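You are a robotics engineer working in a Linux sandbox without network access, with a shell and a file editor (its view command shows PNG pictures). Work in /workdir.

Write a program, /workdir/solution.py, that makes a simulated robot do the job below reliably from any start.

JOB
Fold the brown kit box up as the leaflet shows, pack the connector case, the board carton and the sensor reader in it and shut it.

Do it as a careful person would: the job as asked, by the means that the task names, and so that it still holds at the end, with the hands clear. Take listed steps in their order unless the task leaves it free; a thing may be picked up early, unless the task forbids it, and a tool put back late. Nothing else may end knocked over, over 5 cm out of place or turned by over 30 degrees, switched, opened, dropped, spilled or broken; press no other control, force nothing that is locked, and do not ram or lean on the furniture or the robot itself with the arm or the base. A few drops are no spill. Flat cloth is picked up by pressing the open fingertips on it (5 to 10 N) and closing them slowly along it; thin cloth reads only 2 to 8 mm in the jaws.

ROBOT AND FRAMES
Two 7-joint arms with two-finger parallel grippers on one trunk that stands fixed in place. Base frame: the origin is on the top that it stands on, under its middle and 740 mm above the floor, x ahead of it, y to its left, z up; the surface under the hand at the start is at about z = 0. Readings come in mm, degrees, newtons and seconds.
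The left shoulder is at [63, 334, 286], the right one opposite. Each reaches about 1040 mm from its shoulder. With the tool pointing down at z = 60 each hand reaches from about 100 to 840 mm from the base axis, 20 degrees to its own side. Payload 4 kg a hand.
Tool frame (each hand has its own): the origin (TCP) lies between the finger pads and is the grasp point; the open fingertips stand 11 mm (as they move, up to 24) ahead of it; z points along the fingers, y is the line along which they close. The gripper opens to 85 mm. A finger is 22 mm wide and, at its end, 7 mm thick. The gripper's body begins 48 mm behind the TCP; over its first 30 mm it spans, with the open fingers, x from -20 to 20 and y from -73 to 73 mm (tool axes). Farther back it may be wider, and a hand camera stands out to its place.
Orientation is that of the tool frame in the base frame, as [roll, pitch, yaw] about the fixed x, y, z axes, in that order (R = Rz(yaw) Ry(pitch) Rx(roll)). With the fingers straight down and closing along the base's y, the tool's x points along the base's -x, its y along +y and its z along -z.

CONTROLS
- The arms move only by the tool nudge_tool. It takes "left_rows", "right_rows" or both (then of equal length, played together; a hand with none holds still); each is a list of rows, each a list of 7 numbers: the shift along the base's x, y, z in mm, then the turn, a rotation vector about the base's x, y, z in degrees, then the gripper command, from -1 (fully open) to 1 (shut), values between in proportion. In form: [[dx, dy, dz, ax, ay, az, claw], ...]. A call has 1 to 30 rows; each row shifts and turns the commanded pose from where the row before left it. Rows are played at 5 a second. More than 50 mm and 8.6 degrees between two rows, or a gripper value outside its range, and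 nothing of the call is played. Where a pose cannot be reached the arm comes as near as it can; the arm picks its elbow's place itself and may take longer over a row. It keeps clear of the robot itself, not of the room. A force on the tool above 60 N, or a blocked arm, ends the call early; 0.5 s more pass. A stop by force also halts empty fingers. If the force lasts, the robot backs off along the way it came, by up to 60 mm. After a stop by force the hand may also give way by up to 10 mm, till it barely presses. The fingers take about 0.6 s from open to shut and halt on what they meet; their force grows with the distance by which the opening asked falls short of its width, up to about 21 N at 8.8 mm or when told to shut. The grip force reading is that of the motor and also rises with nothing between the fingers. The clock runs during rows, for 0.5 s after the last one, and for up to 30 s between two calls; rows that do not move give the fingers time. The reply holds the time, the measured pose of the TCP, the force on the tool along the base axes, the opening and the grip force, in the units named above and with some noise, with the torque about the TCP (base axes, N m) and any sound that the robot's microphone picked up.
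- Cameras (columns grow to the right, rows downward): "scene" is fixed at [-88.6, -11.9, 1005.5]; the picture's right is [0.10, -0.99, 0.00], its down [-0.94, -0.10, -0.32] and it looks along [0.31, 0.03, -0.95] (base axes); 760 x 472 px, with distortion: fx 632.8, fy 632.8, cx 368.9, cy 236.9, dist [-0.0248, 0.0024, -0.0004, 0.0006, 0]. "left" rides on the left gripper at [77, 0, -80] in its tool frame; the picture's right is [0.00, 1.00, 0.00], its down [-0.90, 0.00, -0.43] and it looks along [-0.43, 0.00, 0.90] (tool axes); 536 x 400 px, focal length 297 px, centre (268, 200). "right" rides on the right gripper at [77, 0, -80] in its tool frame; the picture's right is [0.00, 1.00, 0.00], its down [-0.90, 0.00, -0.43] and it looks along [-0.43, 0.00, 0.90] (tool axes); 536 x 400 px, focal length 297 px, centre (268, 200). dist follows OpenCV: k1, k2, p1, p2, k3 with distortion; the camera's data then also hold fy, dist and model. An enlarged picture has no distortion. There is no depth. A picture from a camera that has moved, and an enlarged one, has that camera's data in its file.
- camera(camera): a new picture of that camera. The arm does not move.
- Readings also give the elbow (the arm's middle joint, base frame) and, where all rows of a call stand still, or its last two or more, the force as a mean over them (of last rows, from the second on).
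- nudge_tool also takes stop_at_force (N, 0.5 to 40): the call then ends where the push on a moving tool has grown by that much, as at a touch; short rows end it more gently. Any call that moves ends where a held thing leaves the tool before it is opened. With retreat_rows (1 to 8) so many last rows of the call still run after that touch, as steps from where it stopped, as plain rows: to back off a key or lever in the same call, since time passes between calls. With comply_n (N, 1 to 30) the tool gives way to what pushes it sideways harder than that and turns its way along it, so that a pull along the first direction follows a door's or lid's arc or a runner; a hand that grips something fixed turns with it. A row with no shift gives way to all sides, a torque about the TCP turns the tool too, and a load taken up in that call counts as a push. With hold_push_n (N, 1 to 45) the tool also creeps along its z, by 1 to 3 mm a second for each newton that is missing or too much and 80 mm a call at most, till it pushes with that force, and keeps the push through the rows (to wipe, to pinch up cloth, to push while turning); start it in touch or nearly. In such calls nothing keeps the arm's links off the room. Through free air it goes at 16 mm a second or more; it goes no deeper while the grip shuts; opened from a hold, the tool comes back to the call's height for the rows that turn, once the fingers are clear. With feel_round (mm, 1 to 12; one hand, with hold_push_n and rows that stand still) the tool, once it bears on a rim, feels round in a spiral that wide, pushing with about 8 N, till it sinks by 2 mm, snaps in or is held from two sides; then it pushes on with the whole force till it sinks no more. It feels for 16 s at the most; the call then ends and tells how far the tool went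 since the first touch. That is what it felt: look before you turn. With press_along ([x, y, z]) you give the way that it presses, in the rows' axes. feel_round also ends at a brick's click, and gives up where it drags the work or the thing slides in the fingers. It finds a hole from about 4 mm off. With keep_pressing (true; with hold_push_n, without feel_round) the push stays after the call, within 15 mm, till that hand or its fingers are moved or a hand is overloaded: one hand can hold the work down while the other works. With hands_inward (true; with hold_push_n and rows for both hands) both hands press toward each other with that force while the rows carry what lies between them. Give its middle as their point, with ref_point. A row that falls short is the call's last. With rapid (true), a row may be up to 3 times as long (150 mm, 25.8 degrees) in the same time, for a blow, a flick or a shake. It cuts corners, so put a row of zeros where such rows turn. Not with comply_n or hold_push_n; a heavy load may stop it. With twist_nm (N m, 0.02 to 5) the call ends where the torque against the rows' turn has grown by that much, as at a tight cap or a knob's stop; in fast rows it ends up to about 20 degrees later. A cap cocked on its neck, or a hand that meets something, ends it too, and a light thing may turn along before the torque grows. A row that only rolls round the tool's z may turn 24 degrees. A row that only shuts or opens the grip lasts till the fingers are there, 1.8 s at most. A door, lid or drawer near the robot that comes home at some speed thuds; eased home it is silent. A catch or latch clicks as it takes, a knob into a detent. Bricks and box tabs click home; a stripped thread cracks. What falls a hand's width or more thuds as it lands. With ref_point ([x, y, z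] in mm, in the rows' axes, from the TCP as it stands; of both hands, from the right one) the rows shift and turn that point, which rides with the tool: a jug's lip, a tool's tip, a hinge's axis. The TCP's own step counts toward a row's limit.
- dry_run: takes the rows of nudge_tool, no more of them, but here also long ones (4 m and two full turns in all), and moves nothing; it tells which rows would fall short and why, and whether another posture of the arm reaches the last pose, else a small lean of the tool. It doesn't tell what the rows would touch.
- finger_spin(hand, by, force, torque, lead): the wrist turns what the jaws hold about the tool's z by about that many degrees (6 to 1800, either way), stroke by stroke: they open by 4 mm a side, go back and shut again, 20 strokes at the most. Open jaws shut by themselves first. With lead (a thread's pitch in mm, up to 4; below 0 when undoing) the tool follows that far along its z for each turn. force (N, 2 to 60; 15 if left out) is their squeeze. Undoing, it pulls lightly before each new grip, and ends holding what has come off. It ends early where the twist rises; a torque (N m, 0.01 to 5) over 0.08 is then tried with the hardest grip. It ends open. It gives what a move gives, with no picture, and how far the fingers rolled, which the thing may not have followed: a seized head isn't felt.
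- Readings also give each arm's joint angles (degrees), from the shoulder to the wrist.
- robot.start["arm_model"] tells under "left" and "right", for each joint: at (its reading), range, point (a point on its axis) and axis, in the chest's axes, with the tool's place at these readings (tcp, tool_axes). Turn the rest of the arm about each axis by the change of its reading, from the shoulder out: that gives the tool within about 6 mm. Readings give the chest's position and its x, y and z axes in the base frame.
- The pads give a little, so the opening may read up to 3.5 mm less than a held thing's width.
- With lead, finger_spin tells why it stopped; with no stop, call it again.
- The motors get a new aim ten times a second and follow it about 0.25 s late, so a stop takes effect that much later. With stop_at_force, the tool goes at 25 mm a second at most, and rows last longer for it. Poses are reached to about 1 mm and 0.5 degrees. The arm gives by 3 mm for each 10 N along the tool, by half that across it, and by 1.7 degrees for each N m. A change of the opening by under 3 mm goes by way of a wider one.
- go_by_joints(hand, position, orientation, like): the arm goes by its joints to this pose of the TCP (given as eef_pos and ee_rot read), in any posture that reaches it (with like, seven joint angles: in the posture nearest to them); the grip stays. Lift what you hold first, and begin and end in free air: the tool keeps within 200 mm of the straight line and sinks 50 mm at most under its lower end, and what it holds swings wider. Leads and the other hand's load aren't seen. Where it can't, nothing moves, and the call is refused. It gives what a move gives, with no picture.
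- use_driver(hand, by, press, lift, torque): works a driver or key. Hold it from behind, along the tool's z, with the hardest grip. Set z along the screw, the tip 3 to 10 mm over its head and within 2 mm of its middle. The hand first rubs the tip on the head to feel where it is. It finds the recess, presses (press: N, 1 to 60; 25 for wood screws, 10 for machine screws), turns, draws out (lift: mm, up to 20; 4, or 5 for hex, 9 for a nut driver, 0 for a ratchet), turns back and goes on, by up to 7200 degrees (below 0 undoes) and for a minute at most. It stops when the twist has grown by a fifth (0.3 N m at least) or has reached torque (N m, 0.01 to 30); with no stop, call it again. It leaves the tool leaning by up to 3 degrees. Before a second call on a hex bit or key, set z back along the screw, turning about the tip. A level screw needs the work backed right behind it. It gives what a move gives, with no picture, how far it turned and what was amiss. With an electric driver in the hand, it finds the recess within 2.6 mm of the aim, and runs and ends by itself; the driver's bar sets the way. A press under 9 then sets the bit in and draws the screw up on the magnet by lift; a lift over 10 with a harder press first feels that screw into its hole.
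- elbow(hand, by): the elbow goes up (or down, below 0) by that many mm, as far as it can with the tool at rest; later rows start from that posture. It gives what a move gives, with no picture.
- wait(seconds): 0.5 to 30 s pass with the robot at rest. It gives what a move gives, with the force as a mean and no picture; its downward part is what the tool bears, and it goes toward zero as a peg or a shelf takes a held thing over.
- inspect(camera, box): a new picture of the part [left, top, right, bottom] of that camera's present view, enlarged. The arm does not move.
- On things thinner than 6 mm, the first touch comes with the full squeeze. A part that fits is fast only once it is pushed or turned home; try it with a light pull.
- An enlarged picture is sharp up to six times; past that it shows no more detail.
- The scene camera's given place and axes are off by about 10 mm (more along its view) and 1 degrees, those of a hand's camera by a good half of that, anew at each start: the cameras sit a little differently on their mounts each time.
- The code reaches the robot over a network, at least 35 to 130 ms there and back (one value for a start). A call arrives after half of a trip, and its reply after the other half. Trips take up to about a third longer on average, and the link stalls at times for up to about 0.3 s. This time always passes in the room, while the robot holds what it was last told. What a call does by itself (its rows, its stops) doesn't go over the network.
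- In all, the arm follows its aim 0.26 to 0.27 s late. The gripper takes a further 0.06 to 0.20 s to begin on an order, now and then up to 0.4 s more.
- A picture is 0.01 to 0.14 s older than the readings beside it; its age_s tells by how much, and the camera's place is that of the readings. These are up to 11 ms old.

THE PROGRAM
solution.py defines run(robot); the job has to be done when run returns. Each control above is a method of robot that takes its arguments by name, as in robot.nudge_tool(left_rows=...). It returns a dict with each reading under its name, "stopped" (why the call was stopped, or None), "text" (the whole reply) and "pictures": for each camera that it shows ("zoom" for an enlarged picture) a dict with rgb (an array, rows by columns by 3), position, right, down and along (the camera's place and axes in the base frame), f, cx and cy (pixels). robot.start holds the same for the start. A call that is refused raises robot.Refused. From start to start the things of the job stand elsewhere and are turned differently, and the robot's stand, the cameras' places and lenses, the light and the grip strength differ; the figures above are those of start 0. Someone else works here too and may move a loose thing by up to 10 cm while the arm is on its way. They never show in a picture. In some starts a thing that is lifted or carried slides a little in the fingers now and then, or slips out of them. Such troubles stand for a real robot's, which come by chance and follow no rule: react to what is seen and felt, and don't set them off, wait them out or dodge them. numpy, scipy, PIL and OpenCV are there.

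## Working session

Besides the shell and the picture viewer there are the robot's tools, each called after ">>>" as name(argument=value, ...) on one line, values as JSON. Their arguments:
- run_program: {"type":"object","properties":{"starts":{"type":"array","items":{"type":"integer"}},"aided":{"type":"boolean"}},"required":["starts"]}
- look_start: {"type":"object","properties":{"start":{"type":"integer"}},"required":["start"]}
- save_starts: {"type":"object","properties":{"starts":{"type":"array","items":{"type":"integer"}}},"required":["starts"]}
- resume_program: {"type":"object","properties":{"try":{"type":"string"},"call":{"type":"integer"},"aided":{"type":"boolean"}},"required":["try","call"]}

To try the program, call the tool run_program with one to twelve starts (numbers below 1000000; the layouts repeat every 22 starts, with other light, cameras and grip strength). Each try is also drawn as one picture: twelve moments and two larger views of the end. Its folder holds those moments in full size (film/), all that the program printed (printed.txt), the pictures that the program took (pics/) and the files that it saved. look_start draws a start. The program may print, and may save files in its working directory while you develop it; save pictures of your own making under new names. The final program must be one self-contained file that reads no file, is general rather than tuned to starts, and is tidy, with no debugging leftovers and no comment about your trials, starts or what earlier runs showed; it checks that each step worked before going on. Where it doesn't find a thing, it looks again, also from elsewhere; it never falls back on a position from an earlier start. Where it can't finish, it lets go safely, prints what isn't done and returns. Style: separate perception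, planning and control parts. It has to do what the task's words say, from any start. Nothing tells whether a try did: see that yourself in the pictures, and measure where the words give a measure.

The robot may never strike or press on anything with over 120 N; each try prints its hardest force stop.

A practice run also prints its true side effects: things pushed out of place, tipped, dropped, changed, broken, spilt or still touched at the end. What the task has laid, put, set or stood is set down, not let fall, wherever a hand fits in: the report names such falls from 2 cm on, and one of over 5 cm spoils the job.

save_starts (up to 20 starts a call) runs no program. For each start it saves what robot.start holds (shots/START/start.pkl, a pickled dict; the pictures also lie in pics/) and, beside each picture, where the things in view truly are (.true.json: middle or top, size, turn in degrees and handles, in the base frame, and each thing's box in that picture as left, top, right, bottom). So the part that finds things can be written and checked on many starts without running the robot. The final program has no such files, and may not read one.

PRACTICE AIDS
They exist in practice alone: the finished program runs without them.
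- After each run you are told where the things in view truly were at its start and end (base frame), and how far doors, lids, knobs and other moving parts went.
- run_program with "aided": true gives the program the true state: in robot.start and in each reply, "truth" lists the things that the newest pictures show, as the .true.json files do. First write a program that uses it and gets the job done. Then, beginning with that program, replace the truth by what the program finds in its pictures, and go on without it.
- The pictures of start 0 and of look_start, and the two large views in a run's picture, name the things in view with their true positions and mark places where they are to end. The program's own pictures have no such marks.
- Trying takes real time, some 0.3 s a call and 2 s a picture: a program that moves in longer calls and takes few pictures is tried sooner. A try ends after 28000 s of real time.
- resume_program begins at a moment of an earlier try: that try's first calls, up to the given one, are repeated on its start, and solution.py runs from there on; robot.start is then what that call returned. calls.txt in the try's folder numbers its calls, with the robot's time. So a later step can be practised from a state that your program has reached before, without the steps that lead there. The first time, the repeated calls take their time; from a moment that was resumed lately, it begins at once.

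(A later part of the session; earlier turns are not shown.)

>>> run_program(starts=[174,175,176,177,178,179,180,181,182,183,184,185], aided=true)

```text
start 174: the program ran to its end; ended at 1009 s after 491 calls; force stops 0; side effects: none; picture: runs/106_start174/film.png
truly, at the start (base frame, mm): brown kit box middle [147.0, 22.0, 2.0], turned -103.0 degrees; connector case middle [313.0, 151.0, 9.0], turned 88.0 degrees; brown kit box inside top [149.0, 22.0, 3.0], turned -103.0 degrees; board carton middle [247.0, 246.0, 9.0], turned 127.0 degrees; sensor reader middle [178.0, -184.0, 9.0], turned 16.0 degrees; box leaflet middle [487.0, 43.0, 133.0], turned -91.0 degrees; brown kit box lid flap middle [356.0, -24.0, 2.0], turned to 0.0 degrees (shut 90.0, open 0.0); brown kit box right lid wing middle [275.0, -94.0, 2.0], turned to 0.0 degrees (shut 90.0, open 0.0); brown kit box lid middle [291.0, -10.0, 2.0], turned to -0.0 degrees (shut 90.0, open 0.0); brown kit box left lid wing middle [312.0, 73.0, 2.0], turned to 0.0 degrees (shut 90.0, open 0.0); brown kit box right back ear middle [200.0, -88.0, 2.0], turned to 0.0 degrees (shut 90.0, open 0.0); brown kit box back wall middle [222.0, 6.0, 2.0], turned to -0.0 degrees (shut 90.0, open 0.0); brown kit box left back ear middle [242.0, 99.0, 2.0], turned to 0.0 degrees (shut 90.0, open 0.0); brown kit box right side middle [126.0, -72.0, 2.0], turned to 0.0 degrees (shut 90.0, open 0.0)
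truly, at the end (base frame, mm): brown kit box middle [240.0, -51.0, 2.0], turned -1.0 degrees; connector case middle [198.0, -46.0, 12.0], turned -1.0 degrees; brown kit box inside top [240.0, -50.0, 3.0], turned -1.0 degrees; brown kit box wall top middle [239.0, -105.0, 41.0], turned to 90.2 degrees (shut 90.0, open 0.0); brown kit box lid flap middle [239.0, -96.0, 30.0], turned to 87.6 degrees (shut 90.0, open 0.0); brown kit box back wall middle [241.0, 7.0, 21.0], turned to 86.4 degrees (shut 90.0, open 0.0); brown kit box front wall middle [239.0, -108.0, 21.0], turned to 89.2 degrees (shut 90.0, open 0.0); brown kit box inner wall middle [239.0, -101.0, 21.0], turned to 88.7 degrees (shut 90.0, open 0.0); brown kit box lid middle [240.0, -44.0, 43.0], turned to 91.0 degrees (shut 90.0, open 0.0); brown kit box right front ear middle [292.0, -105.0, 21.0], turned to 89.5 degrees (shut 90.0, open 0.0); brown kit box right back ear middle [295.0, 2.0, 21.0], turned to 89.2 degrees (shut 90.0, open 0.0); brown kit box left lid wing middle [167.0, -46.0, 29.0], turned to 87.0 degrees (shut 90.0, open 0.0); brown kit box right lid wing middle [313.0, -48.0, 29.0], turned to 86.9 degrees (shut 90.0, open 0.0); brown kit box right side middle [317.0, -52.0, 21.0], turned to 89.1 degrees (shut 90.0, open 0.0); brown kit box left side middle [163.0, -50.0, 21.0], turned to 89.1 degrees (shut 90.0, open 0.0); box leaflet middle [487.0, 43.0, 133.0], turned -91.0 degrees
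truly, parts that move: brown kit box lid flap turns from 90 (shut) to 0 (open) degrees: 0 at the start, 0 to 109 on the way, 87.6 at the end; brown kit box right lid wing turns from 90 (shut) to 0 (open) degrees: 0 at the start, -0.1 to 164.4 on the way, 86.9 at the end; brown kit box lid turns from 90 (shut) to 0 (open) degrees: -0 at the start, -0 to 91 on the way, 91 at the end; brown kit box left lid wing turns from 90 (shut) to 0 (open) degrees: 0 at the start, 0 to 163.5 on the way, 87 at the end; brown kit box right back ear turns from 90 (shut) to 0 (open) degrees: 0 at the start, -78.2 to 156.6 on the way, 89.2 at the end; brown kit box back wall turns from 90 (shut) to 0 (open) degrees: -0 at the start, -0.2 to 90.7 on the way, 86.4 at the end; brown kit box left back ear turns from 90 (shut) to 0 (open) degrees: 0 at the start, -78.9 to 151.7 on the way, 89.2 at the end; brown kit box right side turns from 90 (shut) to 0 (open) degrees: 0 at the start, 0 to 160.7 on the way, 89.1 at the end

start 175: the program ran to its end; ended at 1126 s after 529 calls; force stops 0; side effects: none; picture: runs/106_start175/film.png
truly, at the start (base frame, mm): brown kit box middle [151.0, 26.0, 2.0], turned -108.0 degrees; connector case middle [208.0, 262.0, 9.0], turned -3.0 degrees; brown kit box inside top [153.0, 25.0, 3.0], turned -108.0 degrees; board carton middle [322.0, 240.0, 9.0], turned 1.0 degrees; sensor reader middle [128.0, -153.0, 9.0], turned 111.0 degrees; box leaflet middle [481.0, -58.0, 133.0], turned -90.0 degrees; brown kit box lid flap middle [355.0, -41.0, 2.0], turned to 0.0 degrees (shut 90.0, open 0.0); brown kit box left lid wing middle [320.0, 61.0, 2.0], turned to 0.0 degrees (shut 90.0, open 0.0); brown kit box lid middle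 [291.0, -20.0, 2.0], turned to -0.0 degrees (shut 90.0, open 0.0); brown kit box left back ear middle [253.0, 94.0, 2.0], turned to 0.0 degrees (shut 90.0, open 0.0); brown kit box back wall middle [224.0, 2.0, 2.0], turned to -0.0 degrees (shut 90.0, open 0.0); brown kit box right lid wing middle [267.0, -102.0, 2.0], turned to 0.0 degrees (shut 90.0, open 0.0); brown kit box right back ear middle [193.0, -89.0, 2.0], turned to 0.0 degrees (shut 90.0, open 0.0); brown kit box left side middle [181.0, 117.0, 2.0], turned to 0.0 degrees (shut 90.0, open 0.0); brown kit box right side middle [122.0, -66.0, 2.0], turned to 0.0 degrees (shut 90.0, open 0.0); brown kit box front wall middle [79.0, 50.0, 2.0], turned to -0.0 degrees (shut 90.0, open 0.0)
truly, at the end (base frame, mm): brown kit box middle [235.0, -52.0, 2.0], turned -1.0 degrees; brown kit box inside top [235.0, -50.0, 3.0], turned -1.0 degrees; brown kit box wall top middle [234.0, -106.0, 41.0], turned to 90.7 degrees (shut 90.0, open 0.0); brown kit box lid flap middle [234.0, -97.0, 30.0], turned to 87.4 degrees (shut 90.0, open 0.0); brown kit box back wall middle [236.0, 6.0, 21.0], turned to 86.5 degrees (shut 90.0, open 0.0); brown kit box front wall middle [233.0, -109.0, 21.0], turned to 89.2 degrees (shut 90.0, open 0.0); brown kit box inner wall middle [234.0, -102.0, 21.0], turned to 88.2 degrees (shut 90.0, open 0.0); brown kit box lid middle [235.0, -45.0, 43.0], turned to 91.2 degrees (shut 90.0, open 0.0); brown kit box right front ear middle [286.0, -107.0, 21.0], turned to 89.5 degrees (shut 90.0, open 0.0); brown kit box right back ear middle [291.0, 0.0, 21.0], turned to 89.2 degrees (shut 90.0, open 0.0); brown kit box left lid wing middle [163.0, -46.0, 29.0], turned to 88.3 degrees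 (shut 90.0, open 0.0); brown kit box right lid wing middle [308.0, -49.0, 29.0], turned to 87.2 degrees (shut 90.0, open 0.0); brown kit box left side middle [158.0, -50.0, 21.0], turned to 89.2 degrees (shut 90.0, open 0.0); brown kit box right side middle [312.0, -54.0, 21.0], turned to 89.3 degrees (shut 90.0, open 0.0); box leaflet middle [481.0, -58.0, 133.0], turned -90.0 degrees
truly, parts that move: brown kit box lid flap turns from 90 (shut) to 0 (open) degrees: 0 at the start, 0 to 104.8 on the way, 87.4 at the end; brown kit box left lid wing turns from 90 (shut) to 0 (open) degrees: 0 at the start, 0 to 164.7 on the way, 88.3 at the end; brown kit box lid turns from 90 (shut) to 0 (open) degrees: -0 at the start, -0 to 91.2 on the way, 91.2 at the end; brown kit box left back ear turns from 90 (shut) to 0 (open) degrees: 0 at the start, -78.1 to 155.5 on the way, 89.2 at the end; brown kit box back wall turns from 90 (shut) to 0 (open) degrees: -0 at the start, -0.2 to 90.7 on the way, 86.5 at the end; brown kit box right lid wing turns from 90 (shut) to 0 (open) degrees: 0 at the start, 0 to 165.2 on the way, 87.2 at the end; brown kit box right back ear turns from 90 (shut) to 0 (open) degrees: 0 at the start, -77.4 to 157.2 on the way, 89.2 at the end; brown kit box left side turns from 90 (shut) to 0 (open) degrees: 0 at the start, 0 to 160.6 on the way, 89.2 at the end

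start 176: the program ran to its end; ended at 904 s after 466 calls; force stops 0; side effects: none; picture: runs/106_start176/film.png
truly, at the start (base frame, mm): brown kit box middle [152.0, -25.0, 2.0], turned -60.0 degrees; connector case middle [272.0, 316.0, 9.0], turned -127.0 degrees; brown kit box inside top [154.0, -24.0, 3.0], turned -60.0 degrees; board carton middle [183.0, 201.0, 9.0], turned 22.0 degrees; sensor reader middle [236.0, -201.0, 9.0], turned -159.0 degrees; box leaflet middle [518.0, -38.0, 133.0], turned -89.0 degrees; brown kit box right lid wing middle [325.0, -24.0, 2.0], turned to 0.0 degrees (shut 90.0, open 0.0); brown kit box right back ear middle [266.0, -70.0, 2.0], turned to 0.0 degrees (shut 90.0, open 0.0); brown kit box lid flap middle [337.0, 82.0, 2.0], turned to 0.0 degrees (shut 90.0, open 0.0); brown kit box lid middle [280.0, 49.0, 2.0], turned to -0.0 degrees (shut 90.0, open 0.0); brown kit box right side middle [201.0, -108.0, 2.0], turned to 0.0 degrees (shut 90.0, open 0.0); brown kit box back wall middle [218.0, 13.0, 2.0], turned to -0.0 degrees (shut 90.0, open 0.0); brown kit box left lid wing middle [239.0, 124.0, 2.0], turned to 0.0 degrees (shut 90.0, open 0.0); brown kit box right front ear middle [134.0, -147.0, 2.0], turned to -0.0 degrees (shut 90.0, open 0.0)
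truly, at the end (base frame, mm): brown kit box middle [236.0, -54.0, 2.0], turned -1.0 degrees; brown kit box inside top [236.0, -53.0, 3.0], turned -1.0 degrees; brown kit box wall top middle [235.0, -108.0, 41.0], turned to 89.6 degrees (shut 90.0, open 0.0); brown kit box lid flap middle [235.0, -100.0, 30.0], turned to 87.5 degrees (shut 90.0, open 0.0); brown kit box front wall middle [235.0, -111.0, 21.0], turned to 89.2 degrees (shut 90.0, open 0.0); brown kit box back wall middle [237.0, 3.0, 21.0], turned to 86.5 degrees (shut 90.0, open 0.0); brown kit box inner wall middle [235.0, -104.0, 21.0], turned to 89.3 degrees (shut 90.0, open 0.0); brown kit box lid middle [236.0, -47.0, 43.0], turned to 91.2 degrees (shut 90.0, open 0.0); brown kit box right front ear middle [288.0, -109.0, 21.0], turned to 89.5 degrees (shut 90.0, open 0.0); brown kit box right back ear middle [292.0, -2.0, 21.0], turned to 89.2 degrees (shut 90.0, open 0.0); brown kit box left lid wing middle [163.0, -49.0, 29.0], turned to 87.1 degrees (shut 90.0, open 0.0); brown kit box right lid wing middle [309.0, -51.0, 29.0], turned to 86.8 degrees (shut 90.0, open 0.0); brown kit box right side middle [313.0, -56.0, 21.0], turned to 88.9 degrees (shut 90.0, open 0.0); brown kit box left side middle [159.0, -53.0, 21.0], turned to 88.9 degrees (shut 90.0, open 0.0); box leaflet middle [518.0, -38.0, 133.0], turned -89.0 degrees
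truly, parts that move: brown kit box right lid wing turns from 90 (shut) to 0 (open) degrees: 0 at the start, 0 to 163.1 on the way, 86.8 at the end; brown kit box right back ear turns from 90 (shut) to 0 (open) degrees: 0 at the start, -77.6 to 153.6 on the way, 89.2 at the end; brown kit box lid flap turns from 90 (shut) to 0 (open) degrees: 0 at the start, 0 to 107.4 on the way, 87.5 at the end; brown kit box lid turns from 90 (shut) to 0 (open) degrees: -0 at the start, -0 to 91.2 on the way, 91.2 at the end; brown kit box right side turns from 90 (shut) to 0 (open) degrees: 0 at the start, 0 to 160.6 on the way, 88.9 at the end; brown kit box back wall turns from 90 (shut) to 0 (open) degrees: -0 at the start, -0.1 to 90.7 on the way, 86.5 at the end; brown kit box left lid wing turns from 90 (shut) to 0 (open) degrees: 0 at the start, 0 to 164.2 on the way, 87.1 at the end; brown kit box right front ear turns from 90 (shut) to 0 (open) degrees: -0 at the start, -74.3 to 166.3 on the way, 89.5 at the end

start 177: the program ran to its end; ended at 941 s after 482 calls; force stops 0; side effects: none; picture: runs/106_start177/film.png
truly, at the start (base frame, mm): brown kit box middle [78.0, 160.0, 2.0], turned -125.0 degrees; connector case middle [178.0, 377.0, 9.0], turned 160.0 degrees; brown kit box inside top [79.0, 159.0, 3.0], turned -125.0 degrees; board carton middle [300.0, 427.0, 9.0], turned -144.0 degrees; sensor reader middle [112.0, -118.0, 9.0], turned -5.0 degrees; box leaflet middle [488.0, 164.0, 133.0], turned -92.0 degrees; brown kit box lid flap middle [253.0, 36.0, 2.0], turned to 0.0 degrees (shut 90.0, open 0.0); brown kit box left lid wing middle [250.0, 144.0, 2.0], turned to 0.0 degrees (shut 90.0, open 0.0); brown kit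 box lid middle [198.0, 75.0, 2.0], turned to -0.0 degrees (shut 90.0, open 0.0); brown kit box right lid wing middle [151.0, 3.0, 2.0], turned to 0.0 degrees (shut 90.0, open 0.0); brown kit box left back ear middle [195.0, 194.0, 2.0], turned to 0.0 degrees (shut 90.0, open 0.0); brown kit box back wall middle [140.0, 116.0, 2.0], turned to -0.0 degrees (shut 90.0, open 0.0); brown kit box right back ear middle [85.0, 38.0, 2.0], turned to 0.0 degrees (shut 90.0, open 0.0); brown kit box left side middle [133.0, 238.0, 2.0], turned to 0.0 degrees (shut 90.0, open 0.0)
truly, at the end (base frame, mm): brown kit box middle [243.0, -51.0, 2.0], turned 0.0 degrees; brown kit box inside top [243.0, -50.0, 3.0], turned 0.0 degrees; brown kit box wall top middle [242.0, -105.0, 41.0], turned to 90.1 degrees (shut 90.0, open 0.0); brown kit box lid flap middle [242.0, -96.0, 30.0], turned to 87.7 degrees (shut 90.0, open 0.0); brown kit box back wall middle [243.0, 7.0, 21.0], turned to 86.4 degrees (shut 90.0, open 0.0); brown kit box front wall middle [242.0, -108.0, 21.0], turned to 89.2 degrees (shut 90.0, open 0.0); brown kit box inner wall middle [242.0, -101.0, 21.0], turned to 88.9 degrees (shut 90.0, open 0.0); brown kit box lid middle [243.0, -44.0, 43.0], turned to 90.8 degrees (shut 90.0, open 0.0); brown kit box right front ear middle [295.0, -105.0, 21.0], turned to 89.5 degrees (shut 90.0, open 0.0); brown kit box right back ear middle [297.0, 2.0, 21.0], turned to 89.2 degrees (shut 90.0, open 0.0); brown kit box left lid wing middle [170.0, -47.0, 29.0], turned to 87.0 degrees (shut 90.0, open 0.0); brown kit box right lid wing middle [315.0, -47.0, 29.0], turned to 87.0 degrees (shut 90.0, open 0.0); brown kit box left side middle [166.0, -51.0, 21.0], turned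 to 89.2 degrees (shut 90.0, open 0.0); brown kit box right side middle [319.0, -51.0, 21.0], turned to 89.2 degrees (shut 90.0, open 0.0); box leaflet middle [489.0, 166.0, 133.0], turned -92.0 degrees
truly, parts that move: brown kit box lid flap turns from 90 (shut) to 0 (open) degrees: 0 at the start, 0 to 108 on the way, 87.7 at the end; brown kit box left lid wing turns from 90 (shut) to 0 (open) degrees: 0 at the start, 0 to 163.6 on the way, 87 at the end; brown kit box lid turns from 90 (shut) to 0 (open) degrees: -0 at the start, -0.1 to 90.8 on the way, 90.8 at the end; brown kit box right lid wing turns from 90 (shut) to 0 (open) degrees: 0 at the start, 0 to 162.4 on the way, 87 at the end; brown kit box left back ear turns from 90 (shut) to 0 (open) degrees: 0 at the start, -78.9 to 153.3 on the way, 89.2 at the end; brown kit box back wall turns from 90 (shut) to 0 (open) degrees: -0 at the start, -0.2 to 90.7 on the way, 86.4 at the end; brown kit box right back ear turns from 90 (shut) to 0 (open) degrees: 0 at the start, -78 to 157.8 on the way, 89.2 at the end; brown kit box left side turns from 90 (shut) to 0 (open) degrees: 0 at the start, 0 to 160.9 on the way, 89.2 at the end

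start 178: the program ran to its end; ended at 1072 s after 542 calls; force stops 0; side effects: none; picture: runs/106_start178/film.png
truly, at the start (base frame, mm): brown kit box middle [158.0, 11.0, 2.0], turned -115.0 degrees; connector case middle [323.0, 147.0, 9.0], turned -168.0 degrees; brown kit box inside top [160.0, 10.0, 3.0], turned -115.0 degrees; board carton middle [228.0, 163.0, 9.0], turned 104.0 degrees; sensor reader middle [160.0, -264.0, 9.0], turned 66.0 degrees; box leaflet middle [498.0, 87.0, 133.0], turned -96.0 degrees; brown kit box lid flap middle [351.0, -81.0, 2.0], turned to -0.0 degrees (shut 90.0, open 0.0); brown kit box lid middle [291.0, -53.0, 2.0], turned to -0.0 degrees (shut 90.0, open 0.0); brown kit box right lid wing middle [257.0, -131.0, 2.0], turned to 0.0 degrees (shut 90.0, open 0.0); brown kit box left lid wing middle [330.0, 24.0, 2.0], turned to 0.0 degrees (shut 90.0, open 0.0); brown kit box back wall middle [227.0, -22.0, 2.0], turned to 0.0 degrees (shut 90.0, open 0.0); brown kit box right back ear middle [185.0, -108.0, 2.0], turned to 0.0 degrees (shut 90.0, open 0.0); brown kit box left back ear middle [268.0, 65.0, 2.0], turned to 0.0 degrees (shut 90.0, open 0.0); brown kit box left side middle [200.0, 97.0, 2.0], turned to -0.0 degrees (shut 90.0, open 0.0); brown kit box right side middle [117.0, -76.0, 2.0], turned to -0.0 degrees (shut 90.0, open 0.0); brown kit box left front ear middle [129.0, 130.0, 2.0], turned to 0.0 degrees (shut 90.0, open 0.0)
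truly, at the end (base frame, mm): brown kit box middle [245.0, -54.0, 2.0], turned 0.0 degrees; brown kit box inside top [245.0, -52.0, 3.0], turned 0.0 degrees; brown kit box wall top middle [245.0, -108.0, 41.0], turned to 89.8 degrees (shut 90.0, open 0.0); brown kit box lid flap middle [245.0, -99.0, 30.0], turned to 87.5 degrees (shut 90.0, open 0.0); brown kit box front wall middle [245.0, -111.0, 21.0], turned to 89.2 degrees (shut 90.0, open 0.0); brown kit box back wall middle [245.0, 4.0, 21.0], turned to 86.5 degrees (shut 90.0, open 0.0); brown kit box inner wall middle [245.0, -104.0, 21.0], turned to 89.2 degrees (shut 90.0, open 0.0); brown kit box lid middle [245.0, -47.0, 43.0], turned to 91.1 degrees (shut 90.0, open 0.0); brown kit box right front ear middle [298.0, -107.0, 21.0], turned to 89.5 degrees (shut 90.0, open 0.0); brown kit box right back ear middle [300.0, 0.0, 21.0], turned to 89.2 degrees (shut 90.0, open 0.0); brown kit box left lid wing middle [172.0, -50.0, 29.0], turned to 87.3 degrees (shut 90.0, open 0.0); brown kit box right lid wing middle [318.0, -50.0, 29.0], turned to 86.9 degrees (shut 90.0, open 0.0); brown kit box left side middle [168.0, -54.0, 21.0], turned to 89.2 degrees (shut 90.0, open 0.0); brown kit box right side middle [322.0, -54.0, 21.0], turned to 89.0 degrees (shut 90.0, open 0.0); box leaflet middle [498.0, 87.0, 133.0], turned -96.0 degrees
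truly, parts that move: brown kit box lid flap turns from 90 (shut) to 0 (open) degrees: -0 at the start, -0 to 102.3 on the way, 87.5 at the end; brown kit box lid turns from 90 (shut) to 0 (open) degrees: -0 at the start, -0.1 to 91.2 on the way, 91.1 at the end; brown kit box right lid wing turns from 90 (shut) to 0 (open) degrees: 0 at the start, 0 to 162.7 on the way, 86.9 at the end; brown kit box left lid wing turns from 90 (shut) to 0 (open) degrees: 0 at the start, 0 to 164.9 on the way, 87.3 at the end; brown kit box back wall turns from 90 (shut) to 0 (open) degrees: 0 at the start, -0.2 to 90.7 on the way, 86.5 at the end; brown kit box right back ear turns from 90 (shut) to 0 (open) degrees: 0 at the start, -75.3 to 155.4 on the way, 89.2 at the end; brown kit box left back ear turns from 90 (shut) to 0 (open) degrees: 0 at the start, -77.9 to 156.9 on the way, 89.2 at the end; brown kit box left side turns from 90 (shut) to 0 (open) degrees: -0 at the start, -0 to 160.6 on the way, 89.2 at the end

start 179: the program ran to its end; ended at 1000 s after 515 calls; force stops 0; side effects: none; picture: runs/106_start179/film.png
truly, at the start (base frame, mm): brown kit box middle [154.0, -48.0, 2.0], turned -60.0 degrees; connector case middle [257.0, 265.0, 9.0], turned -138.0 degrees; brown kit box inside top [156.0, -47.0, 3.0], turned -60.0 degrees; board carton middle [351.0, 198.0, 9.0], turned 164.0 degrees; sensor reader middle [328.0, -178.0, 9.0], turned 67.0 degrees; box leaflet middle [504.0, 0.0, 133.0], turned -90.0 degrees; brown kit box right lid wing middle [327.0, -48.0, 2.0], turned to 0.0 degrees (shut 90.0, open 0.0); brown kit box right back ear middle [268.0, -93.0, 2.0], turned to 0.0 degrees (shut 90.0, open 0.0); brown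 kit box lid flap middle [339.0, 59.0, 2.0], turned to 0.0 degrees (shut 90.0, open 0.0); brown kit box right side middle [202.0, -132.0, 2.0], turned to 0.0 degrees (shut 90.0, open 0.0); brown kit box lid middle [282.0, 25.0, 2.0], turned to -0.0 degrees (shut 90.0, open 0.0); brown kit box back wall middle [220.0, -10.0, 2.0], turned to -0.0 degrees (shut 90.0, open 0.0); brown kit box right front ear middle [135.0, -170.0, 2.0], turned to -0.0 degrees (shut 90.0, open 0.0); brown kit box left lid wing middle [241.0, 101.0, 2.0], turned to 0.0 degrees (shut 90.0, open 0.0); brown kit box left back ear middle [172.0, 72.0, 2.0], turned to 0.0 degrees (shut 90.0, open 0.0); brown kit box front wall middle [88.0, -86.0, 2.0], turned to -0.0 degrees (shut 90.0, open 0.0)
truly, at the end (base frame, mm): brown kit box middle [241.0, -52.0, 2.0], turned -1.0 degrees; brown kit box inside top [241.0, -50.0, 3.0], turned -1.0 degrees; brown kit box wall top middle [240.0, -105.0, 41.0], turned to 89.0 degrees (shut 90.0, open 0.0); brown kit box lid flap middle [240.0, -97.0, 30.0], turned to 87.7 degrees (shut 90.0, open 0.0); brown kit box front wall middle [240.0, -109.0, 21.0], turned to 89.2 degrees (shut 90.0, open 0.0); brown kit box back wall middle [242.0, 6.0, 21.0], turned to 86.4 degrees (shut 90.0, open 0.0); brown kit box inner wall middle [240.0, -102.0, 21.0], turned to 89.9 degrees (shut 90.0, open 0.0); brown kit box lid middle [241.0, -44.0, 43.0], turned to 90.9 degrees (shut 90.0, open 0.0); brown kit box right front ear middle [293.0, -106.0, 21.0], turned to 89.5 degrees (shut 90.0, open 0.0); brown kit box right back ear middle [297.0, 1.0, 21.0], turned to 89.2 degrees (shut 90.0, open 0.0); brown kit box left lid wing middle [168.0, -46.0, 29.0],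 turned to 87.0 degrees (shut 90.0, open 0.0); brown kit box right lid wing middle [314.0, -49.0, 29.0], turned to 88.3 degrees (shut 90.0, open 0.0); brown kit box right side middle [318.0, -53.0, 21.0], turned to 88.9 degrees (shut 90.0, open 0.0); brown kit box left side middle [164.0, -50.0, 21.0], turned to 88.9 degrees (shut 90.0, open 0.0); box leaflet middle [504.0, 0.0, 133.0], turned -90.0 degrees
truly, parts that move: brown kit box right lid wing turns from 90 (shut) to 0 (open) degrees: 0 at the start, 0 to 164 on the way, 88.3 at the end; brown kit box right back ear turns from 90 (shut) to 0 (open) degrees: 0 at the start, -77.9 to 157.2 on the way, 89.2 at the end; brown kit box lid flap turns from 90 (shut) to 0 (open) degrees: 0 at the start, 0 to 109.9 on the way, 87.7 at the end; brown kit box right side turns from 90 (shut) to 0 (open) degrees: 0 at the start, 0 to 160.7 on the way, 88.9 at the end; brown kit box lid turns from 90 (shut) to 0 (open) degrees: -0 at the start, -0 to 90.9 on the way, 90.9 at the end; brown kit box back wall turns from 90 (shut) to 0 (open) degrees: -0 at the start, -0.2 to 90.7 on the way, 86.4 at the end; brown kit box right front ear turns from 90 (shut) to 0 (open) degrees: -0 at the start, -74.4 to 166.7 on the way, 89.5 at the end; brown kit box left lid wing turns from 90 (shut) to 0 (open) degrees: 0 at the start, 0 to 164 on the way, 87 at the end

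start 180: the program ran to its end; ended at 1096 s after 538 calls; force stops 0; side effects: none; picture: runs/106_start180/film.png
truly, at the start (base frame, mm): brown kit box middle [69.0, 165.0, 2.0], turned -115.0 degrees; brown kit box inside top [70.0, 164.0, 3.0], turned -115.0 degrees; board carton middle [291.0, 377.0, 9.0], turned -137.0 degrees; sensor reader middle [80.0, -81.0, 9.0], turned 139.0 degrees; box leaflet middle [483.0, 42.0, 133.0], turned -93.0 degrees; brown kit box lid flap middle [263.0, 76.0, 2.0], turned to 0.0 degrees (shut 90.0, open 0.0); brown kit box lid middle [202.0, 103.0, 2.0], turned to -0.0 degrees (shut 90.0, open 0.0); brown kit box left lid wing middle [240.0, 181.0, 2.0], turned to 0.0 degrees (shut 90.0, open 0.0); brown kit box right lid wing middle [169.0, 24.0, 2.0], turned to 0.0 degrees (shut 90.0, open 0.0); brown kit box back wall middle [138.0, 133.0, 2.0], turned to -0.0 degrees (shut 90.0, open 0.0); brown kit box left back ear middle [177.0, 220.0, 2.0], turned to 0.0 degrees (shut 90.0, open 0.0); brown kit box right back ear middle [97.0, 46.0, 2.0], turned to 0.0 degrees (shut 90.0, open 0.0); hub hood middle [245.0, 825.0, 40.0], turned -90.0 degrees; brown kit box left side middle [109.0, 252.0, 2.0], turned to 0.0 degrees (shut 90.0, open 0.0)
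truly, at the end (base frame, mm): brown kit box middle [239.0, -51.0, 2.0], turned -1.0 degrees; brown kit box inside top [239.0, -50.0, 3.0], turned -1.0 degrees; brown kit box wall top middle [238.0, -105.0, 41.0], turned to 90.0 degrees (shut 90.0, open 0.0); brown kit box lid flap middle [238.0, -97.0, 29.0], turned to 87.1 degrees (shut 90.0, open 0.0); brown kit box front wall middle [238.0, -108.0, 21.0], turned to 89.2 degrees (shut 90.0, open 0.0); brown kit box back wall middle [240.0, 6.0, 21.0], turned to 86.5 degrees (shut 90.0, open 0.0); brown kit box inner wall middle [238.0, -101.0, 21.0], turned to 89.0 degrees (shut 90.0, open 0.0); brown kit box lid middle [239.0, -44.0, 42.0], turned to 91.6 degrees (shut 90.0, open 0.0); brown kit box right front ear middle [291.0, -106.0, 21.0], turned to 89.5 degrees (shut 90.0, open 0.0); brown kit box right back ear middle [295.0, 1.0, 21.0], turned to 89.2 degrees (shut 90.0, open 0.0); brown kit box left lid wing middle [167.0, -45.0, 28.0], turned to 86.9 degrees (shut 90.0, open 0.0); brown kit box right lid wing middle [312.0, -48.0, 28.0], turned to 88.1 degrees (shut 90.0, open 0.0); brown kit box right side middle [316.0, -53.0, 21.0], turned to 89.1 degrees (shut 90.0, open 0.0); brown kit box left side middle [162.0, -50.0, 21.0], turned to 89.0 degrees (shut 90.0, open 0.0); box leaflet middle [486.0, 44.0, 133.0], turned -93.0 degrees
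truly, parts that move: brown kit box lid flap turns from 90 (shut) to 0 (open) degrees: 0 at the start, 0 to 108.5 on the way, 87.1 at the end; brown kit box lid turns from 90 (shut) to 0 (open) degrees: -0 at the start, -0 to 91.6 on the way, 91.6 at the end; brown kit box left lid wing turns from 90 (shut) to 0 (open) degrees: 0 at the start, 0 to 162.7 on the way, 86.9 at the end; brown kit box right lid wing turns from 90 (shut) to 0 (open) degrees: 0 at the start, 0 to 166.1 on the way, 88.1 at the end; brown kit box back wall turns from 90 (shut) to 0 (open) degrees: -0 at the start, -0.2 to 90.7 on the way, 86.5 at the end; brown kit box left back ear turns from 90 (shut) to 0 (open) degrees: 0 at the start, -78.2 to 155.5 on the way, 89.2 at the end; brown kit box right back ear turns from 90 (shut) to 0 (open) degrees: 0 at the start, -77.6 to 157.4 on the way, 89.2 at the end; brown kit box left side turns from 90 (shut) to 0 (open) degrees: 0 at the start, 0 to 160.7 on the way, 89 at the end

start 181: the program ran to its end; ended at 1079 s after 533 calls; force stops 0; side effects: none; picture: runs/106_start181/film.png
truly, at the start (base frame, mm): brown kit box middle [169.0, -64.0, 2.0], turned -92.0 degrees; connector case middle [64.0, 165.0, 9.0], turned 88.0 degrees; brown kit box inside top [171.0, -64.0, 3.0], turned -92.0 degrees; board carton middle [285.0, 93.0, 9.0], turned -120.0 degrees; sensor reader middle [311.0, -263.0, 9.0], turned -24.0 degrees; box leaflet middle [499.0, 90.0, 133.0], turned -84.0 degrees; brown kit box right lid wing middle [316.0, -156.0, 2.0], turned to 0.0 degrees (shut 90.0, open 0.0); brown kit box right back ear middle [241.0, -163.0, 2.0], turned to 0.0 degrees (shut 90.0, open 0.0); brown kit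 box lid middle [316.0, -70.0, 2.0], turned to -0.0 degrees (shut 90.0, open 0.0); brown kit box lid flap middle [383.0, -72.0, 2.0], turned to 0.0 degrees (shut 90.0, open 0.0); brown kit box back wall middle [245.0, -67.0, 2.0], turned to -0.0 degrees (shut 90.0, open 0.0); brown kit box right side middle [166.0, -161.0, 2.0], turned to 0.0 degrees (shut 90.0, open 0.0); brown kit box left lid wing middle [322.0, 16.0, 2.0], turned to 0.0 degrees (shut 90.0, open 0.0); brown kit box left back ear middle [248.0, 29.0, 2.0], turned to 0.0 degrees (shut 90.0, open 0.0); brown kit box right front ear middle [88.0, -157.0, 2.0], turned to -0.0 degrees (shut 90.0, open 0.0); brown kit box left side middle [173.0, 32.0, 2.0], turned to 0.0 degrees (shut 90.0, open 0.0)
truly, at the end (base frame, mm): brown kit box middle [239.0, -51.0, 2.0], turned 0.0 degrees; brown kit box inside top [239.0, -49.0, 3.0], turned 0.0 degrees; brown kit box wall top middle [239.0, -104.0, 41.0], turned to 89.8 degrees (shut 90.0, open 0.0); brown kit box lid flap middle [239.0, -96.0, 30.0], turned to 87.5 degrees (shut 90.0, open 0.0); brown kit box back wall middle [239.0, 7.0, 21.0], turned to 86.5 degrees (shut 90.0, open 0.0); brown kit box front wall middle [239.0, -107.0, 21.0], turned to 89.2 degrees (shut 90.0, open 0.0); brown kit box inner wall middle [239.0, -100.0, 21.0], turned to 89.2 degrees (shut 90.0, open 0.0); brown kit box lid middle [239.0, -43.0, 43.0], turned to 91.2 degrees (shut 90.0, open 0.0); brown kit box right front ear middle [291.0, -104.0, 21.0], turned to 89.5 degrees (shut 90.0, open 0.0); brown kit box right back ear middle [294.0, 3.0, 21.0], turned to 89.2 degrees (shut 90.0, open 0.0); brown kit box right lid wing middle [312.0, -47.0, 29.0], turned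 to 87.4 degrees (shut 90.0, open 0.0); brown kit box left lid wing middle [166.0, -46.0, 29.0], turned to 87.0 degrees (shut 90.0, open 0.0); brown kit box right side middle [316.0, -51.0, 21.0], turned to 89.0 degrees (shut 90.0, open 0.0); brown kit box left side middle [162.0, -50.0, 21.0], turned to 89.1 degrees (shut 90.0, open 0.0); box leaflet middle [499.0, 90.0, 133.0], turned -84.0 degrees
truly, parts that move: brown kit box right lid wing turns from 90 (shut) to 0 (open) degrees: 0 at the start, -0.1 to 164.3 on the way, 87.4 at the end; brown kit box right back ear turns from 90 (shut) to 0 (open) degrees: 0 at the start, -75 to 156.1 on the way, 89.2 at the end; brown kit box lid turns from 90 (shut) to 0 (open) degrees: -0 at the start, -0.1 to 91.2 on the way, 91.2 at the end; brown kit box lid flap turns from 90 (shut) to 0 (open) degrees: 0 at the start, 0 to 107 on the way, 87.5 at the end; brown kit box back wall turns from 90 (shut) to 0 (open) degrees: -0 at the start, -0.2 to 90.7 on the way, 86.5 at the end; brown kit box right side turns from 90 (shut) to 0 (open) degrees: 0 at the start, 0 to 159.9 on the way, 89 at the end; brown kit box left lid wing turns from 90 (shut) to 0 (open) degrees: 0 at the start, 0 to 163.8 on the way, 87 at the end; brown kit box left back ear turns from 90 (shut) to 0 (open) degrees: 0 at the start, -77.9 to 155.3 on the way, 89.2 at the end

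start 182: the program ran to its end; ended at 1104 s after 522 calls; force stops 0; side effects: none; picture: runs/106_start182/film.png
truly, at the start (base frame, mm): brown kit box middle [146.0, 22.0, 2.0], turned -80.0 degrees; connector case middle [3.0, 176.0, 9.0], turned -16.0 degrees; brown kit box inside top [147.0, 22.0, 3.0], turned -80.0 degrees; board carton middle [238.0, 309.0, 9.0], turned 127.0 degrees; sensor reader middle [267.0, -304.0, 9.0], turned -68.0 degrees; box leaflet middle [483.0, -78.0, 133.0], turned -97.0 degrees; brown kit box right lid wing middle [308.0, -38.0, 2.0], turned to 0.0 degrees (shut 90.0, open 0.0); brown kit box lid flap middle [357.0, 57.0, 2.0], turned to 0.0 degrees (shut 90.0, open 0.0); brown kit box lid middle [291.0, 46.0, 2.0], turned to -0.0 degrees (shut 90.0, open 0.0); brown kit box right back ear middle [236.0, -60.0, 2.0], turned to 0.0 degrees (shut 90.0, open 0.0); brown kit box back wall middle [221.0, 35.0, 2.0], turned to -0.0 degrees (shut 90.0, open 0.0); brown kit box left lid wing middle [279.0, 132.0, 2.0], turned to 0.0 degrees (shut 90.0, open 0.0); brown kit box right side middle [162.0, -73.0, 2.0], turned to 0.0 degrees (shut 90.0, open 0.0); brown kit box left back ear middle [204.0, 129.0, 2.0], turned to 0.0 degrees (shut 90.0, open 0.0); brown kit box left side middle [130.0, 117.0, 2.0], turned to 0.0 degrees (shut 90.0, open 0.0); brown kit box right front ear middle [85.0, -86.0, 2.0], turned to -0.0 degrees (shut 90.0, open 0.0)
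truly, at the end (base frame, mm): brown kit box middle [242.0, -50.0, 2.0], turned -1.0 degrees; brown kit box inside top [242.0, -48.0, 3.0], turned -1.0 degrees; brown kit box wall top middle [241.0, -103.0, 41.0], turned to 90.2 degrees (shut 90.0, open 0.0); brown kit box lid flap middle [241.0, -95.0, 30.0], turned to 87.5 degrees (shut 90.0, open 0.0); brown kit box back wall middle [243.0, 8.0, 21.0], turned to 86.5 degrees (shut 90.0, open 0.0); brown kit box front wall middle [241.0, -107.0, 21.0], turned to 89.2 degrees (shut 90.0, open 0.0); brown kit box inner wall middle [241.0, -100.0, 21.0], turned to 88.8 degrees (shut 90.0, open 0.0); brown kit box lid middle [242.0, -43.0, 43.0], turned to 91.1 degrees (shut 90.0, open 0.0); brown kit box right front ear middle [293.0, -104.0, 21.0], turned to 89.5 degrees (shut 90.0, open 0.0); brown kit box right back ear middle [298.0, 2.0, 21.0], turned to 89.2 degrees (shut 90.0, open 0.0); brown kit box left lid wing middle [170.0, -44.0, 29.0], turned to 88.2 degrees (shut 90.0, open 0.0); brown kit box right lid wing middle [315.0, -47.0, 29.0], turned to 87.0 degrees (shut 90.0, open 0.0); brown kit box left side middle [165.0, -48.0, 21.0], turned to 89.1 degrees (shut 90.0, open 0.0); brown kit box right side middle [319.0, -52.0, 21.0], turned to 89.4 degrees (shut 90.0, open 0.0); box leaflet middle [483.0, -78.0, 133.0], turned -97.0 degrees
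truly, parts that move: brown kit box right lid wing turns from 90 (shut) to 0 (open) degrees: 0 at the start, 0 to 162.8 on the way, 87 at the end; brown kit box lid flap turns from 90 (shut) to 0 (open) degrees: 0 at the start, -0.1 to 109.1 on the way, 87.5 at the end; brown kit box lid turns from 90 (shut) to 0 (open) degrees: -0 at the start, -0 to 91.1 on the way, 91.1 at the end; brown kit box right back ear turns from 90 (shut) to 0 (open) degrees: 0 at the start, -78 to 159.9 on the way, 89.2 at the end; brown kit box back wall turns from 90 (shut) to 0 (open) degrees: -0 at the start, -0.2 to 90.7 on the way, 86.5 at the end; brown kit box left lid wing turns from 90 (shut) to 0 (open) degrees: 0 at the start, 0 to 164.9 on the way, 88.2 at the end; brown kit box right side turns from 90 (shut) to 0 (open) degrees: 0 at the start, 0 to 160.7 on the way, 89.4 at the end; brown kit box left back ear turns from 90 (shut) to 0 (open) degrees: 0 at the start, -78 to 154.5 on the way, 89.2 at the end

start 183: the program ran to its end; ended at 1145 s after 530 calls; force stops 0; side effects: none; picture: runs/106_start183/film.png
truly, at the start (base frame, mm): brown kit box middle [167.0, 18.0, 2.0], turned -2.0 degrees; connector case middle [320.0, 218.0, 9.0], turned -154.0 degrees; brown kit box inside top [167.0, 19.0, 3.0], turned -2.0 degrees; board carton middle [239.0, 339.0, 9.0], turned 129.0 degrees; sensor reader middle [242.0, -243.0, 9.0], turned 148.0 degrees; box leaflet middle [514.0, 119.0, 133.0], turned -92.0 degrees; brown kit box right side middle [263.0, 14.0, 2.0], turned to 0.0 degrees (shut 90.0, open 0.0); brown kit box right front ear middle [260.0, -63.0, 2.0], turned to -0.0 degrees (shut 90.0, open 0.0); brown kit box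 right back ear middle [266.0, 89.0, 2.0], turned to 0.0 degrees (shut 90.0, open 0.0); brown kit box right lid wing middle [259.0, 164.0, 2.0], turned to 0.0 degrees (shut 90.0, open 0.0); brown kit box front wall middle [164.0, -59.0, 2.0], turned to -0.0 degrees (shut 90.0, open 0.0); brown kit box wall top middle [163.0, -81.0, 2.0], turned to -0.0 degrees (shut 90.0, open 0.0); brown kit box back wall middle [170.0, 94.0, 2.0], turned to -0.0 degrees (shut 90.0, open 0.0); brown kit box inner wall middle [162.0, -104.0, 2.0], turned to 0.0 degrees (shut 90.0, open 0.0); brown kit box lid middle [173.0, 165.0, 2.0], turned to -0.0 degrees (shut 90.0, open 0.0); brown kit box left side middle [71.0, 21.0, 2.0], turned to 0.0 degrees (shut 90.0, open 0.0)
truly, at the end (base frame, mm): brown kit box middle [241.0, -52.0, 2.0], turned -1.0 degrees; brown kit box inside top [241.0, -50.0, 3.0], turned -1.0 degrees; brown kit box wall top middle [239.0, -106.0, 41.0], turned to 90.3 degrees (shut 90.0, open 0.0); brown kit box lid flap middle [240.0, -97.0, 30.0], turned to 87.6 degrees (shut 90.0, open 0.0); brown kit box back wall middle [242.0, 6.0, 21.0], turned to 86.5 degrees (shut 90.0, open 0.0); brown kit box front wall middle [239.0, -109.0, 21.0], turned to 89.2 degrees (shut 90.0, open 0.0); brown kit box inner wall middle [239.0, -102.0, 21.0], turned to 88.6 degrees (shut 90.0, open 0.0); brown kit box lid middle [241.0, -45.0, 43.0], turned to 91.1 degrees (shut 90.0, open 0.0); brown kit box right front ear middle [292.0, -107.0, 21.0], turned to 89.5 degrees (shut 90.0, open 0.0); brown kit box right back ear middle [296.0, 0.0, 21.0], turned to 89.2 degrees (shut 90.0, open 0.0); brown kit box left lid wing middle [168.0, -46.0, 29.0], turned to 86.9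 degrees (shut 90.0, open 0.0); brown kit box right lid wing middle [313.0, -49.0, 29.0], turned to 88.9 degrees (shut 90.0, open 0.0); brown kit box left side middle [164.0, -50.0, 21.0], turned to 89.1 degrees (shut 90.0, open 0.0); brown kit box right side middle [317.0, -54.0, 21.0], turned to 89.3 degrees (shut 90.0, open 0.0); box leaflet middle [514.0, 119.0, 133.0], turned -92.0 degrees
truly, parts that move: brown kit box right side turns from 90 (shut) to 0 (open) degrees: 0 at the start, 0 to 160.3 on the way, 89.3 at the end; brown kit box right front ear turns from 90 (shut) to 0 (open) degrees: -0 at the start, -73.4 to 163.5 on the way, 89.5 at the end; brown kit box right back ear turns from 90 (shut) to 0 (open) degrees: 0 at the start, -76.4 to 157.5 on the way, 89.2 at the end; brown kit box right lid wing turns from 90 (shut) to 0 (open) degrees: 0 at the start, 0 to 165.5 on the way, 88.9 at the end; brown kit box front wall turns from 90 (shut) to 0 (open) degrees: -0 at the start, -0.1 to 90.7 on the way, 89.2 at the end; brown kit box wall top turns from 90 (shut) to 0 (open) degrees: -0 at the start, -0.5 to 98.4 on the way, 90.3 at the end; brown kit box back wall turns from 90 (shut) to 0 (open) degrees: -0 at the start, -0.2 to 90.7 on the way, 86.5 at the end; brown kit box inner wall turns from 90 (shut) to 0 (open) degrees: 0 at the start, 0 to 109.3 on the way, 88.6 at the end

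start 184: the program ran to its end; ended at 971 s after 475 calls; force stops 0; side effects: none; picture: runs/106_start184/film.png
truly, at the start (base frame, mm): brown kit box middle [168.0, 41.0, 2.0], turned -86.0 degrees; connector case middle [187.0, 213.0, 9.0], turned -55.0 degrees; brown kit box inside top [170.0, 41.0, 3.0], turned -86.0 degrees; board carton middle [329.0, 258.0, 9.0], turned 63.0 degrees; sensor reader middle [242.0, -207.0, 9.0], turned -148.0 degrees; box leaflet middle [504.0, -36.0, 133.0], turned -95.0 degrees; brown kit box right lid wing middle [324.0, -34.0, 2.0], turned to 0.0 degrees (shut 90.0, open 0.0); brown kit box lid flap middle [381.0, 57.0, 2.0], turned to 0.0 degrees (shut 90.0, open 0.0); brown kit box lid middle [315.0, 52.0, 2.0], turned to -0.0 degrees (shut 90.0, open 0.0); brown kit box right back ear middle [251.0, -49.0, 2.0], turned to 0.0 degrees (shut 90.0, open 0.0); brown kit box back wall middle [244.0, 47.0, 2.0], turned to -0.0 degrees (shut 90.0, open 0.0); brown kit box left lid wing middle [311.0, 138.0, 2.0], turned to 0.0 degrees (shut 90.0, open 0.0); brown kit box right side middle [175.0, -55.0, 2.0], turned to 0.0 degrees (shut 90.0, open 0.0); brown kit box left back ear middle [236.0, 142.0, 2.0], turned to 0.0 degrees (shut 90.0, open 0.0); brown kit box left side middle [161.0, 137.0, 2.0], turned to 0.0 degrees (shut 90.0, open 0.0); brown kit box right front ear middle [98.0, -60.0, 2.0], turned to -0.0 degrees (shut 90.0, open 0.0)
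truly, at the end (base frame, mm): brown kit box middle [237.0, -52.0, 2.0], turned -2.0 degrees; brown kit box inside top [237.0, -51.0, 3.0], turned -2.0 degrees; brown kit box wall top middle [235.0, -106.0, 41.0], turned to 90.3 degrees (shut 90.0, open 0.0); brown kit box lid flap middle [236.0, -97.0, 30.0], turned to 87.6 degrees (shut 90.0, open 0.0); brown kit box back wall middle [238.0, 6.0, 21.0], turned to 86.4 degrees (shut 90.0, open 0.0); brown kit box front wall middle [235.0, -109.0, 21.0], turned to 89.2 degrees (shut 90.0, open 0.0); brown kit box inner wall middle [235.0, -102.0, 21.0], turned to 88.7 degrees (shut 90.0, open 0.0); brown kit box lid middle [237.0, -45.0, 43.0], turned to 91.0 degrees (shut 90.0, open 0.0); brown kit box right front ear middle [288.0, -107.0, 21.0], turned to 89.5 degrees (shut 90.0, open 0.0); brown kit box right back ear middle [293.0, 0.0, 21.0], turned to 89.2 degrees (shut 90.0, open 0.0); brown kit box left lid wing middle [165.0, -46.0, 29.0], turned to 88.2 degrees (shut 90.0, open 0.0); brown kit box right lid wing middle [310.0, -50.0, 29.0], turned to 87.0 degrees (shut 90.0, open 0.0); brown kit box right side middle [314.0, -54.0, 21.0], turned to 89.4 degrees (shut 90.0, open 0.0); brown kit box left side middle [160.0, -50.0, 21.0], turned to 89.0 degrees (shut 90.0, open 0.0); box leaflet middle [504.0, -36.0, 133.0], turned -95.0 degrees
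truly, parts that move: brown kit box right lid wing turns from 90 (shut) to 0 (open) degrees: 0 at the start, 0 to 163 on the way, 87 at the end; brown kit box lid flap turns from 90 (shut) to 0 (open) degrees: 0 at the start, 0 to 105.9 on the way, 87.6 at the end; brown kit box lid turns from 90 (shut) to 0 (open) degrees: -0 at the start, -0 to 91 on the way, 91 at the end; brown kit box right back ear turns from 90 (shut) to 0 (open) degrees: 0 at the start, -76.9 to 159.1 on the way, 89.2 at the end; brown kit box back wall turns from 90 (shut) to 0 (open) degrees: -0 at the start, -0.2 to 90.7 on the way, 86.4 at the end; brown kit box left lid wing turns from 90 (shut) to 0 (open) degrees: 0 at the start, 0 to 164.4 on the way, 88.2 at the end; brown kit box right side turns from 90 (shut) to 0 (open) degrees: 0 at the start, 0 to 160.4 on the way, 89.4 at the end; brown kit box left back ear turns from 90 (shut) to 0 (open) degrees: 0 at the start, -78.2 to 151.9 on the way, 89.2 at the end

start 185: the program ran to its end; ended at 1132 s after 548 calls; force stops 0; side effects: none; picture: runs/106_start185/film.png
truly, at the start (base frame, mm): brown kit box middle [147.0, 15.0, 2.0], turned -106.0 degrees; connector case middle [65.0, 210.0, 9.0], turned -24.0 degrees; brown kit box inside top [149.0, 14.0, 3.0], turned -106.0 degrees; board carton middle [283.0, 220.0, 9.0], turned 156.0 degrees; sensor reader middle [23.0, -122.0, 9.0], turned 32.0 degrees; box leaflet middle [498.0, 42.0, 133.0], turned -94.0 degrees; brown kit box lid flap middle [352.0, -46.0, 2.0], turned to 0.0 degrees (shut 90.0, open 0.0); brown kit box lid middle [289.0, -27.0, 2.0], turned to -0.0 degrees (shut 90.0, open 0.0); brown kit box left lid wing middle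 [315.0, 55.0, 2.0], turned to 0.0 degrees (shut 90.0, open 0.0); brown kit box right lid wing middle [267.0, -110.0, 2.0], turned to 0.0 degrees (shut 90.0, open 0.0); brown kit box back wall middle [221.0, -7.0, 2.0], turned to -0.0 degrees (shut 90.0, open 0.0); brown kit box left back ear middle [247.0, 85.0, 2.0], turned to 0.0 degrees (shut 90.0, open 0.0); brown kit box right back ear middle [193.0, -98.0, 2.0], turned to 0.0 degrees (shut 90.0, open 0.0); hub hood middle [245.0, 725.0, 40.0], turned -90.0 degrees; brown kit box left side middle [175.0, 107.0, 2.0], turned to 0.0 degrees (shut 90.0, open 0.0); brown kit box right side middle [120.0, -77.0, 2.0], turned to 0.0 degrees (shut 90.0, open 0.0)
truly, at the end (base frame, mm): brown kit box middle [237.0, -51.0, 2.0], turned -3.0 degrees; brown kit box inside top [237.0, -50.0, 3.0], turned -3.0 degrees; brown kit box wall top middle [234.0, -105.0, 41.0], turned to 90.6 degrees (shut 90.0, open 0.0); brown kit box lid flap middle [235.0, -97.0, 30.0], turned to 87.5 degrees (shut 90.0, open 0.0); brown kit box front wall middle [234.0, -108.0, 21.0], turned to 89.2 degrees (shut 90.0, open 0.0); brown kit box back wall middle [239.0, 6.0, 21.0], turned to 86.5 degrees (shut 90.0, open 0.0); brown kit box inner wall middle [234.0, -101.0, 21.0], turned to 88.4 degrees (shut 90.0, open 0.0); brown kit box lid middle [237.0, -44.0, 43.0], turned to 91.1 degrees (shut 90.0, open 0.0); brown kit box right front ear middle [287.0, -107.0, 21.0], turned to 89.5 degrees (shut 90.0, open 0.0); brown kit box right back ear middle [293.0, 0.0, 21.0], turned to 89.2 degrees (shut 90.0, open 0.0); brown kit box left lid wing middle [164.0, -44.0, 29.0], turned to 87.9 degrees (shut 90.0, open 0.0); brown kit box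 right lid wing middle [309.0, -50.0, 29.0], turned to 88.1 degrees (shut 90.0, open 0.0); brown kit box left side middle [160.0, -48.0, 21.0], turned to 89.1 degrees (shut 90.0, open 0.0); brown kit box right side middle [313.0, -55.0, 21.0], turned to 89.4 degrees (shut 90.0, open 0.0); box leaflet middle [498.0, 42.0, 133.0], turned -94.0 degrees
truly, parts that move: brown kit box lid flap turns from 90 (shut) to 0 (open) degrees: 0 at the start, 0 to 105.6 on the way, 87.5 at the end; brown kit box lid turns from 90 (shut) to 0 (open) degrees: -0 at the start, -0.1 to 91.1 on the way, 91.1 at the end; brown kit box left lid wing turns from 90 (shut) to 0 (open) degrees: 0 at the start, 0 to 164.4 on the way, 87.9 at the end; brown kit box right lid wing turns from 90 (shut) to 0 (open) degrees: 0 at the start, -0.1 to 164.4 on the way, 88.1 at the end; brown kit box back wall turns from 90 (shut) to 0 (open) degrees: -0 at the start, -0.2 to 90.7 on the way, 86.5 at the end; brown kit box left back ear turns from 90 (shut) to 0 (open) degrees: 0 at the start, -78.8 to 157.4 on the way, 89.2 at the end; brown kit box right back ear turns from 90 (shut) to 0 (open) degrees: 0 at the start, -76.7 to 161.1 on the way, 89.2 at the end; brown kit box left side turns from 90 (shut) to 0 (open) degrees: 0 at the start, -0.1 to 160.9 on the way, 89.1 at the end
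```

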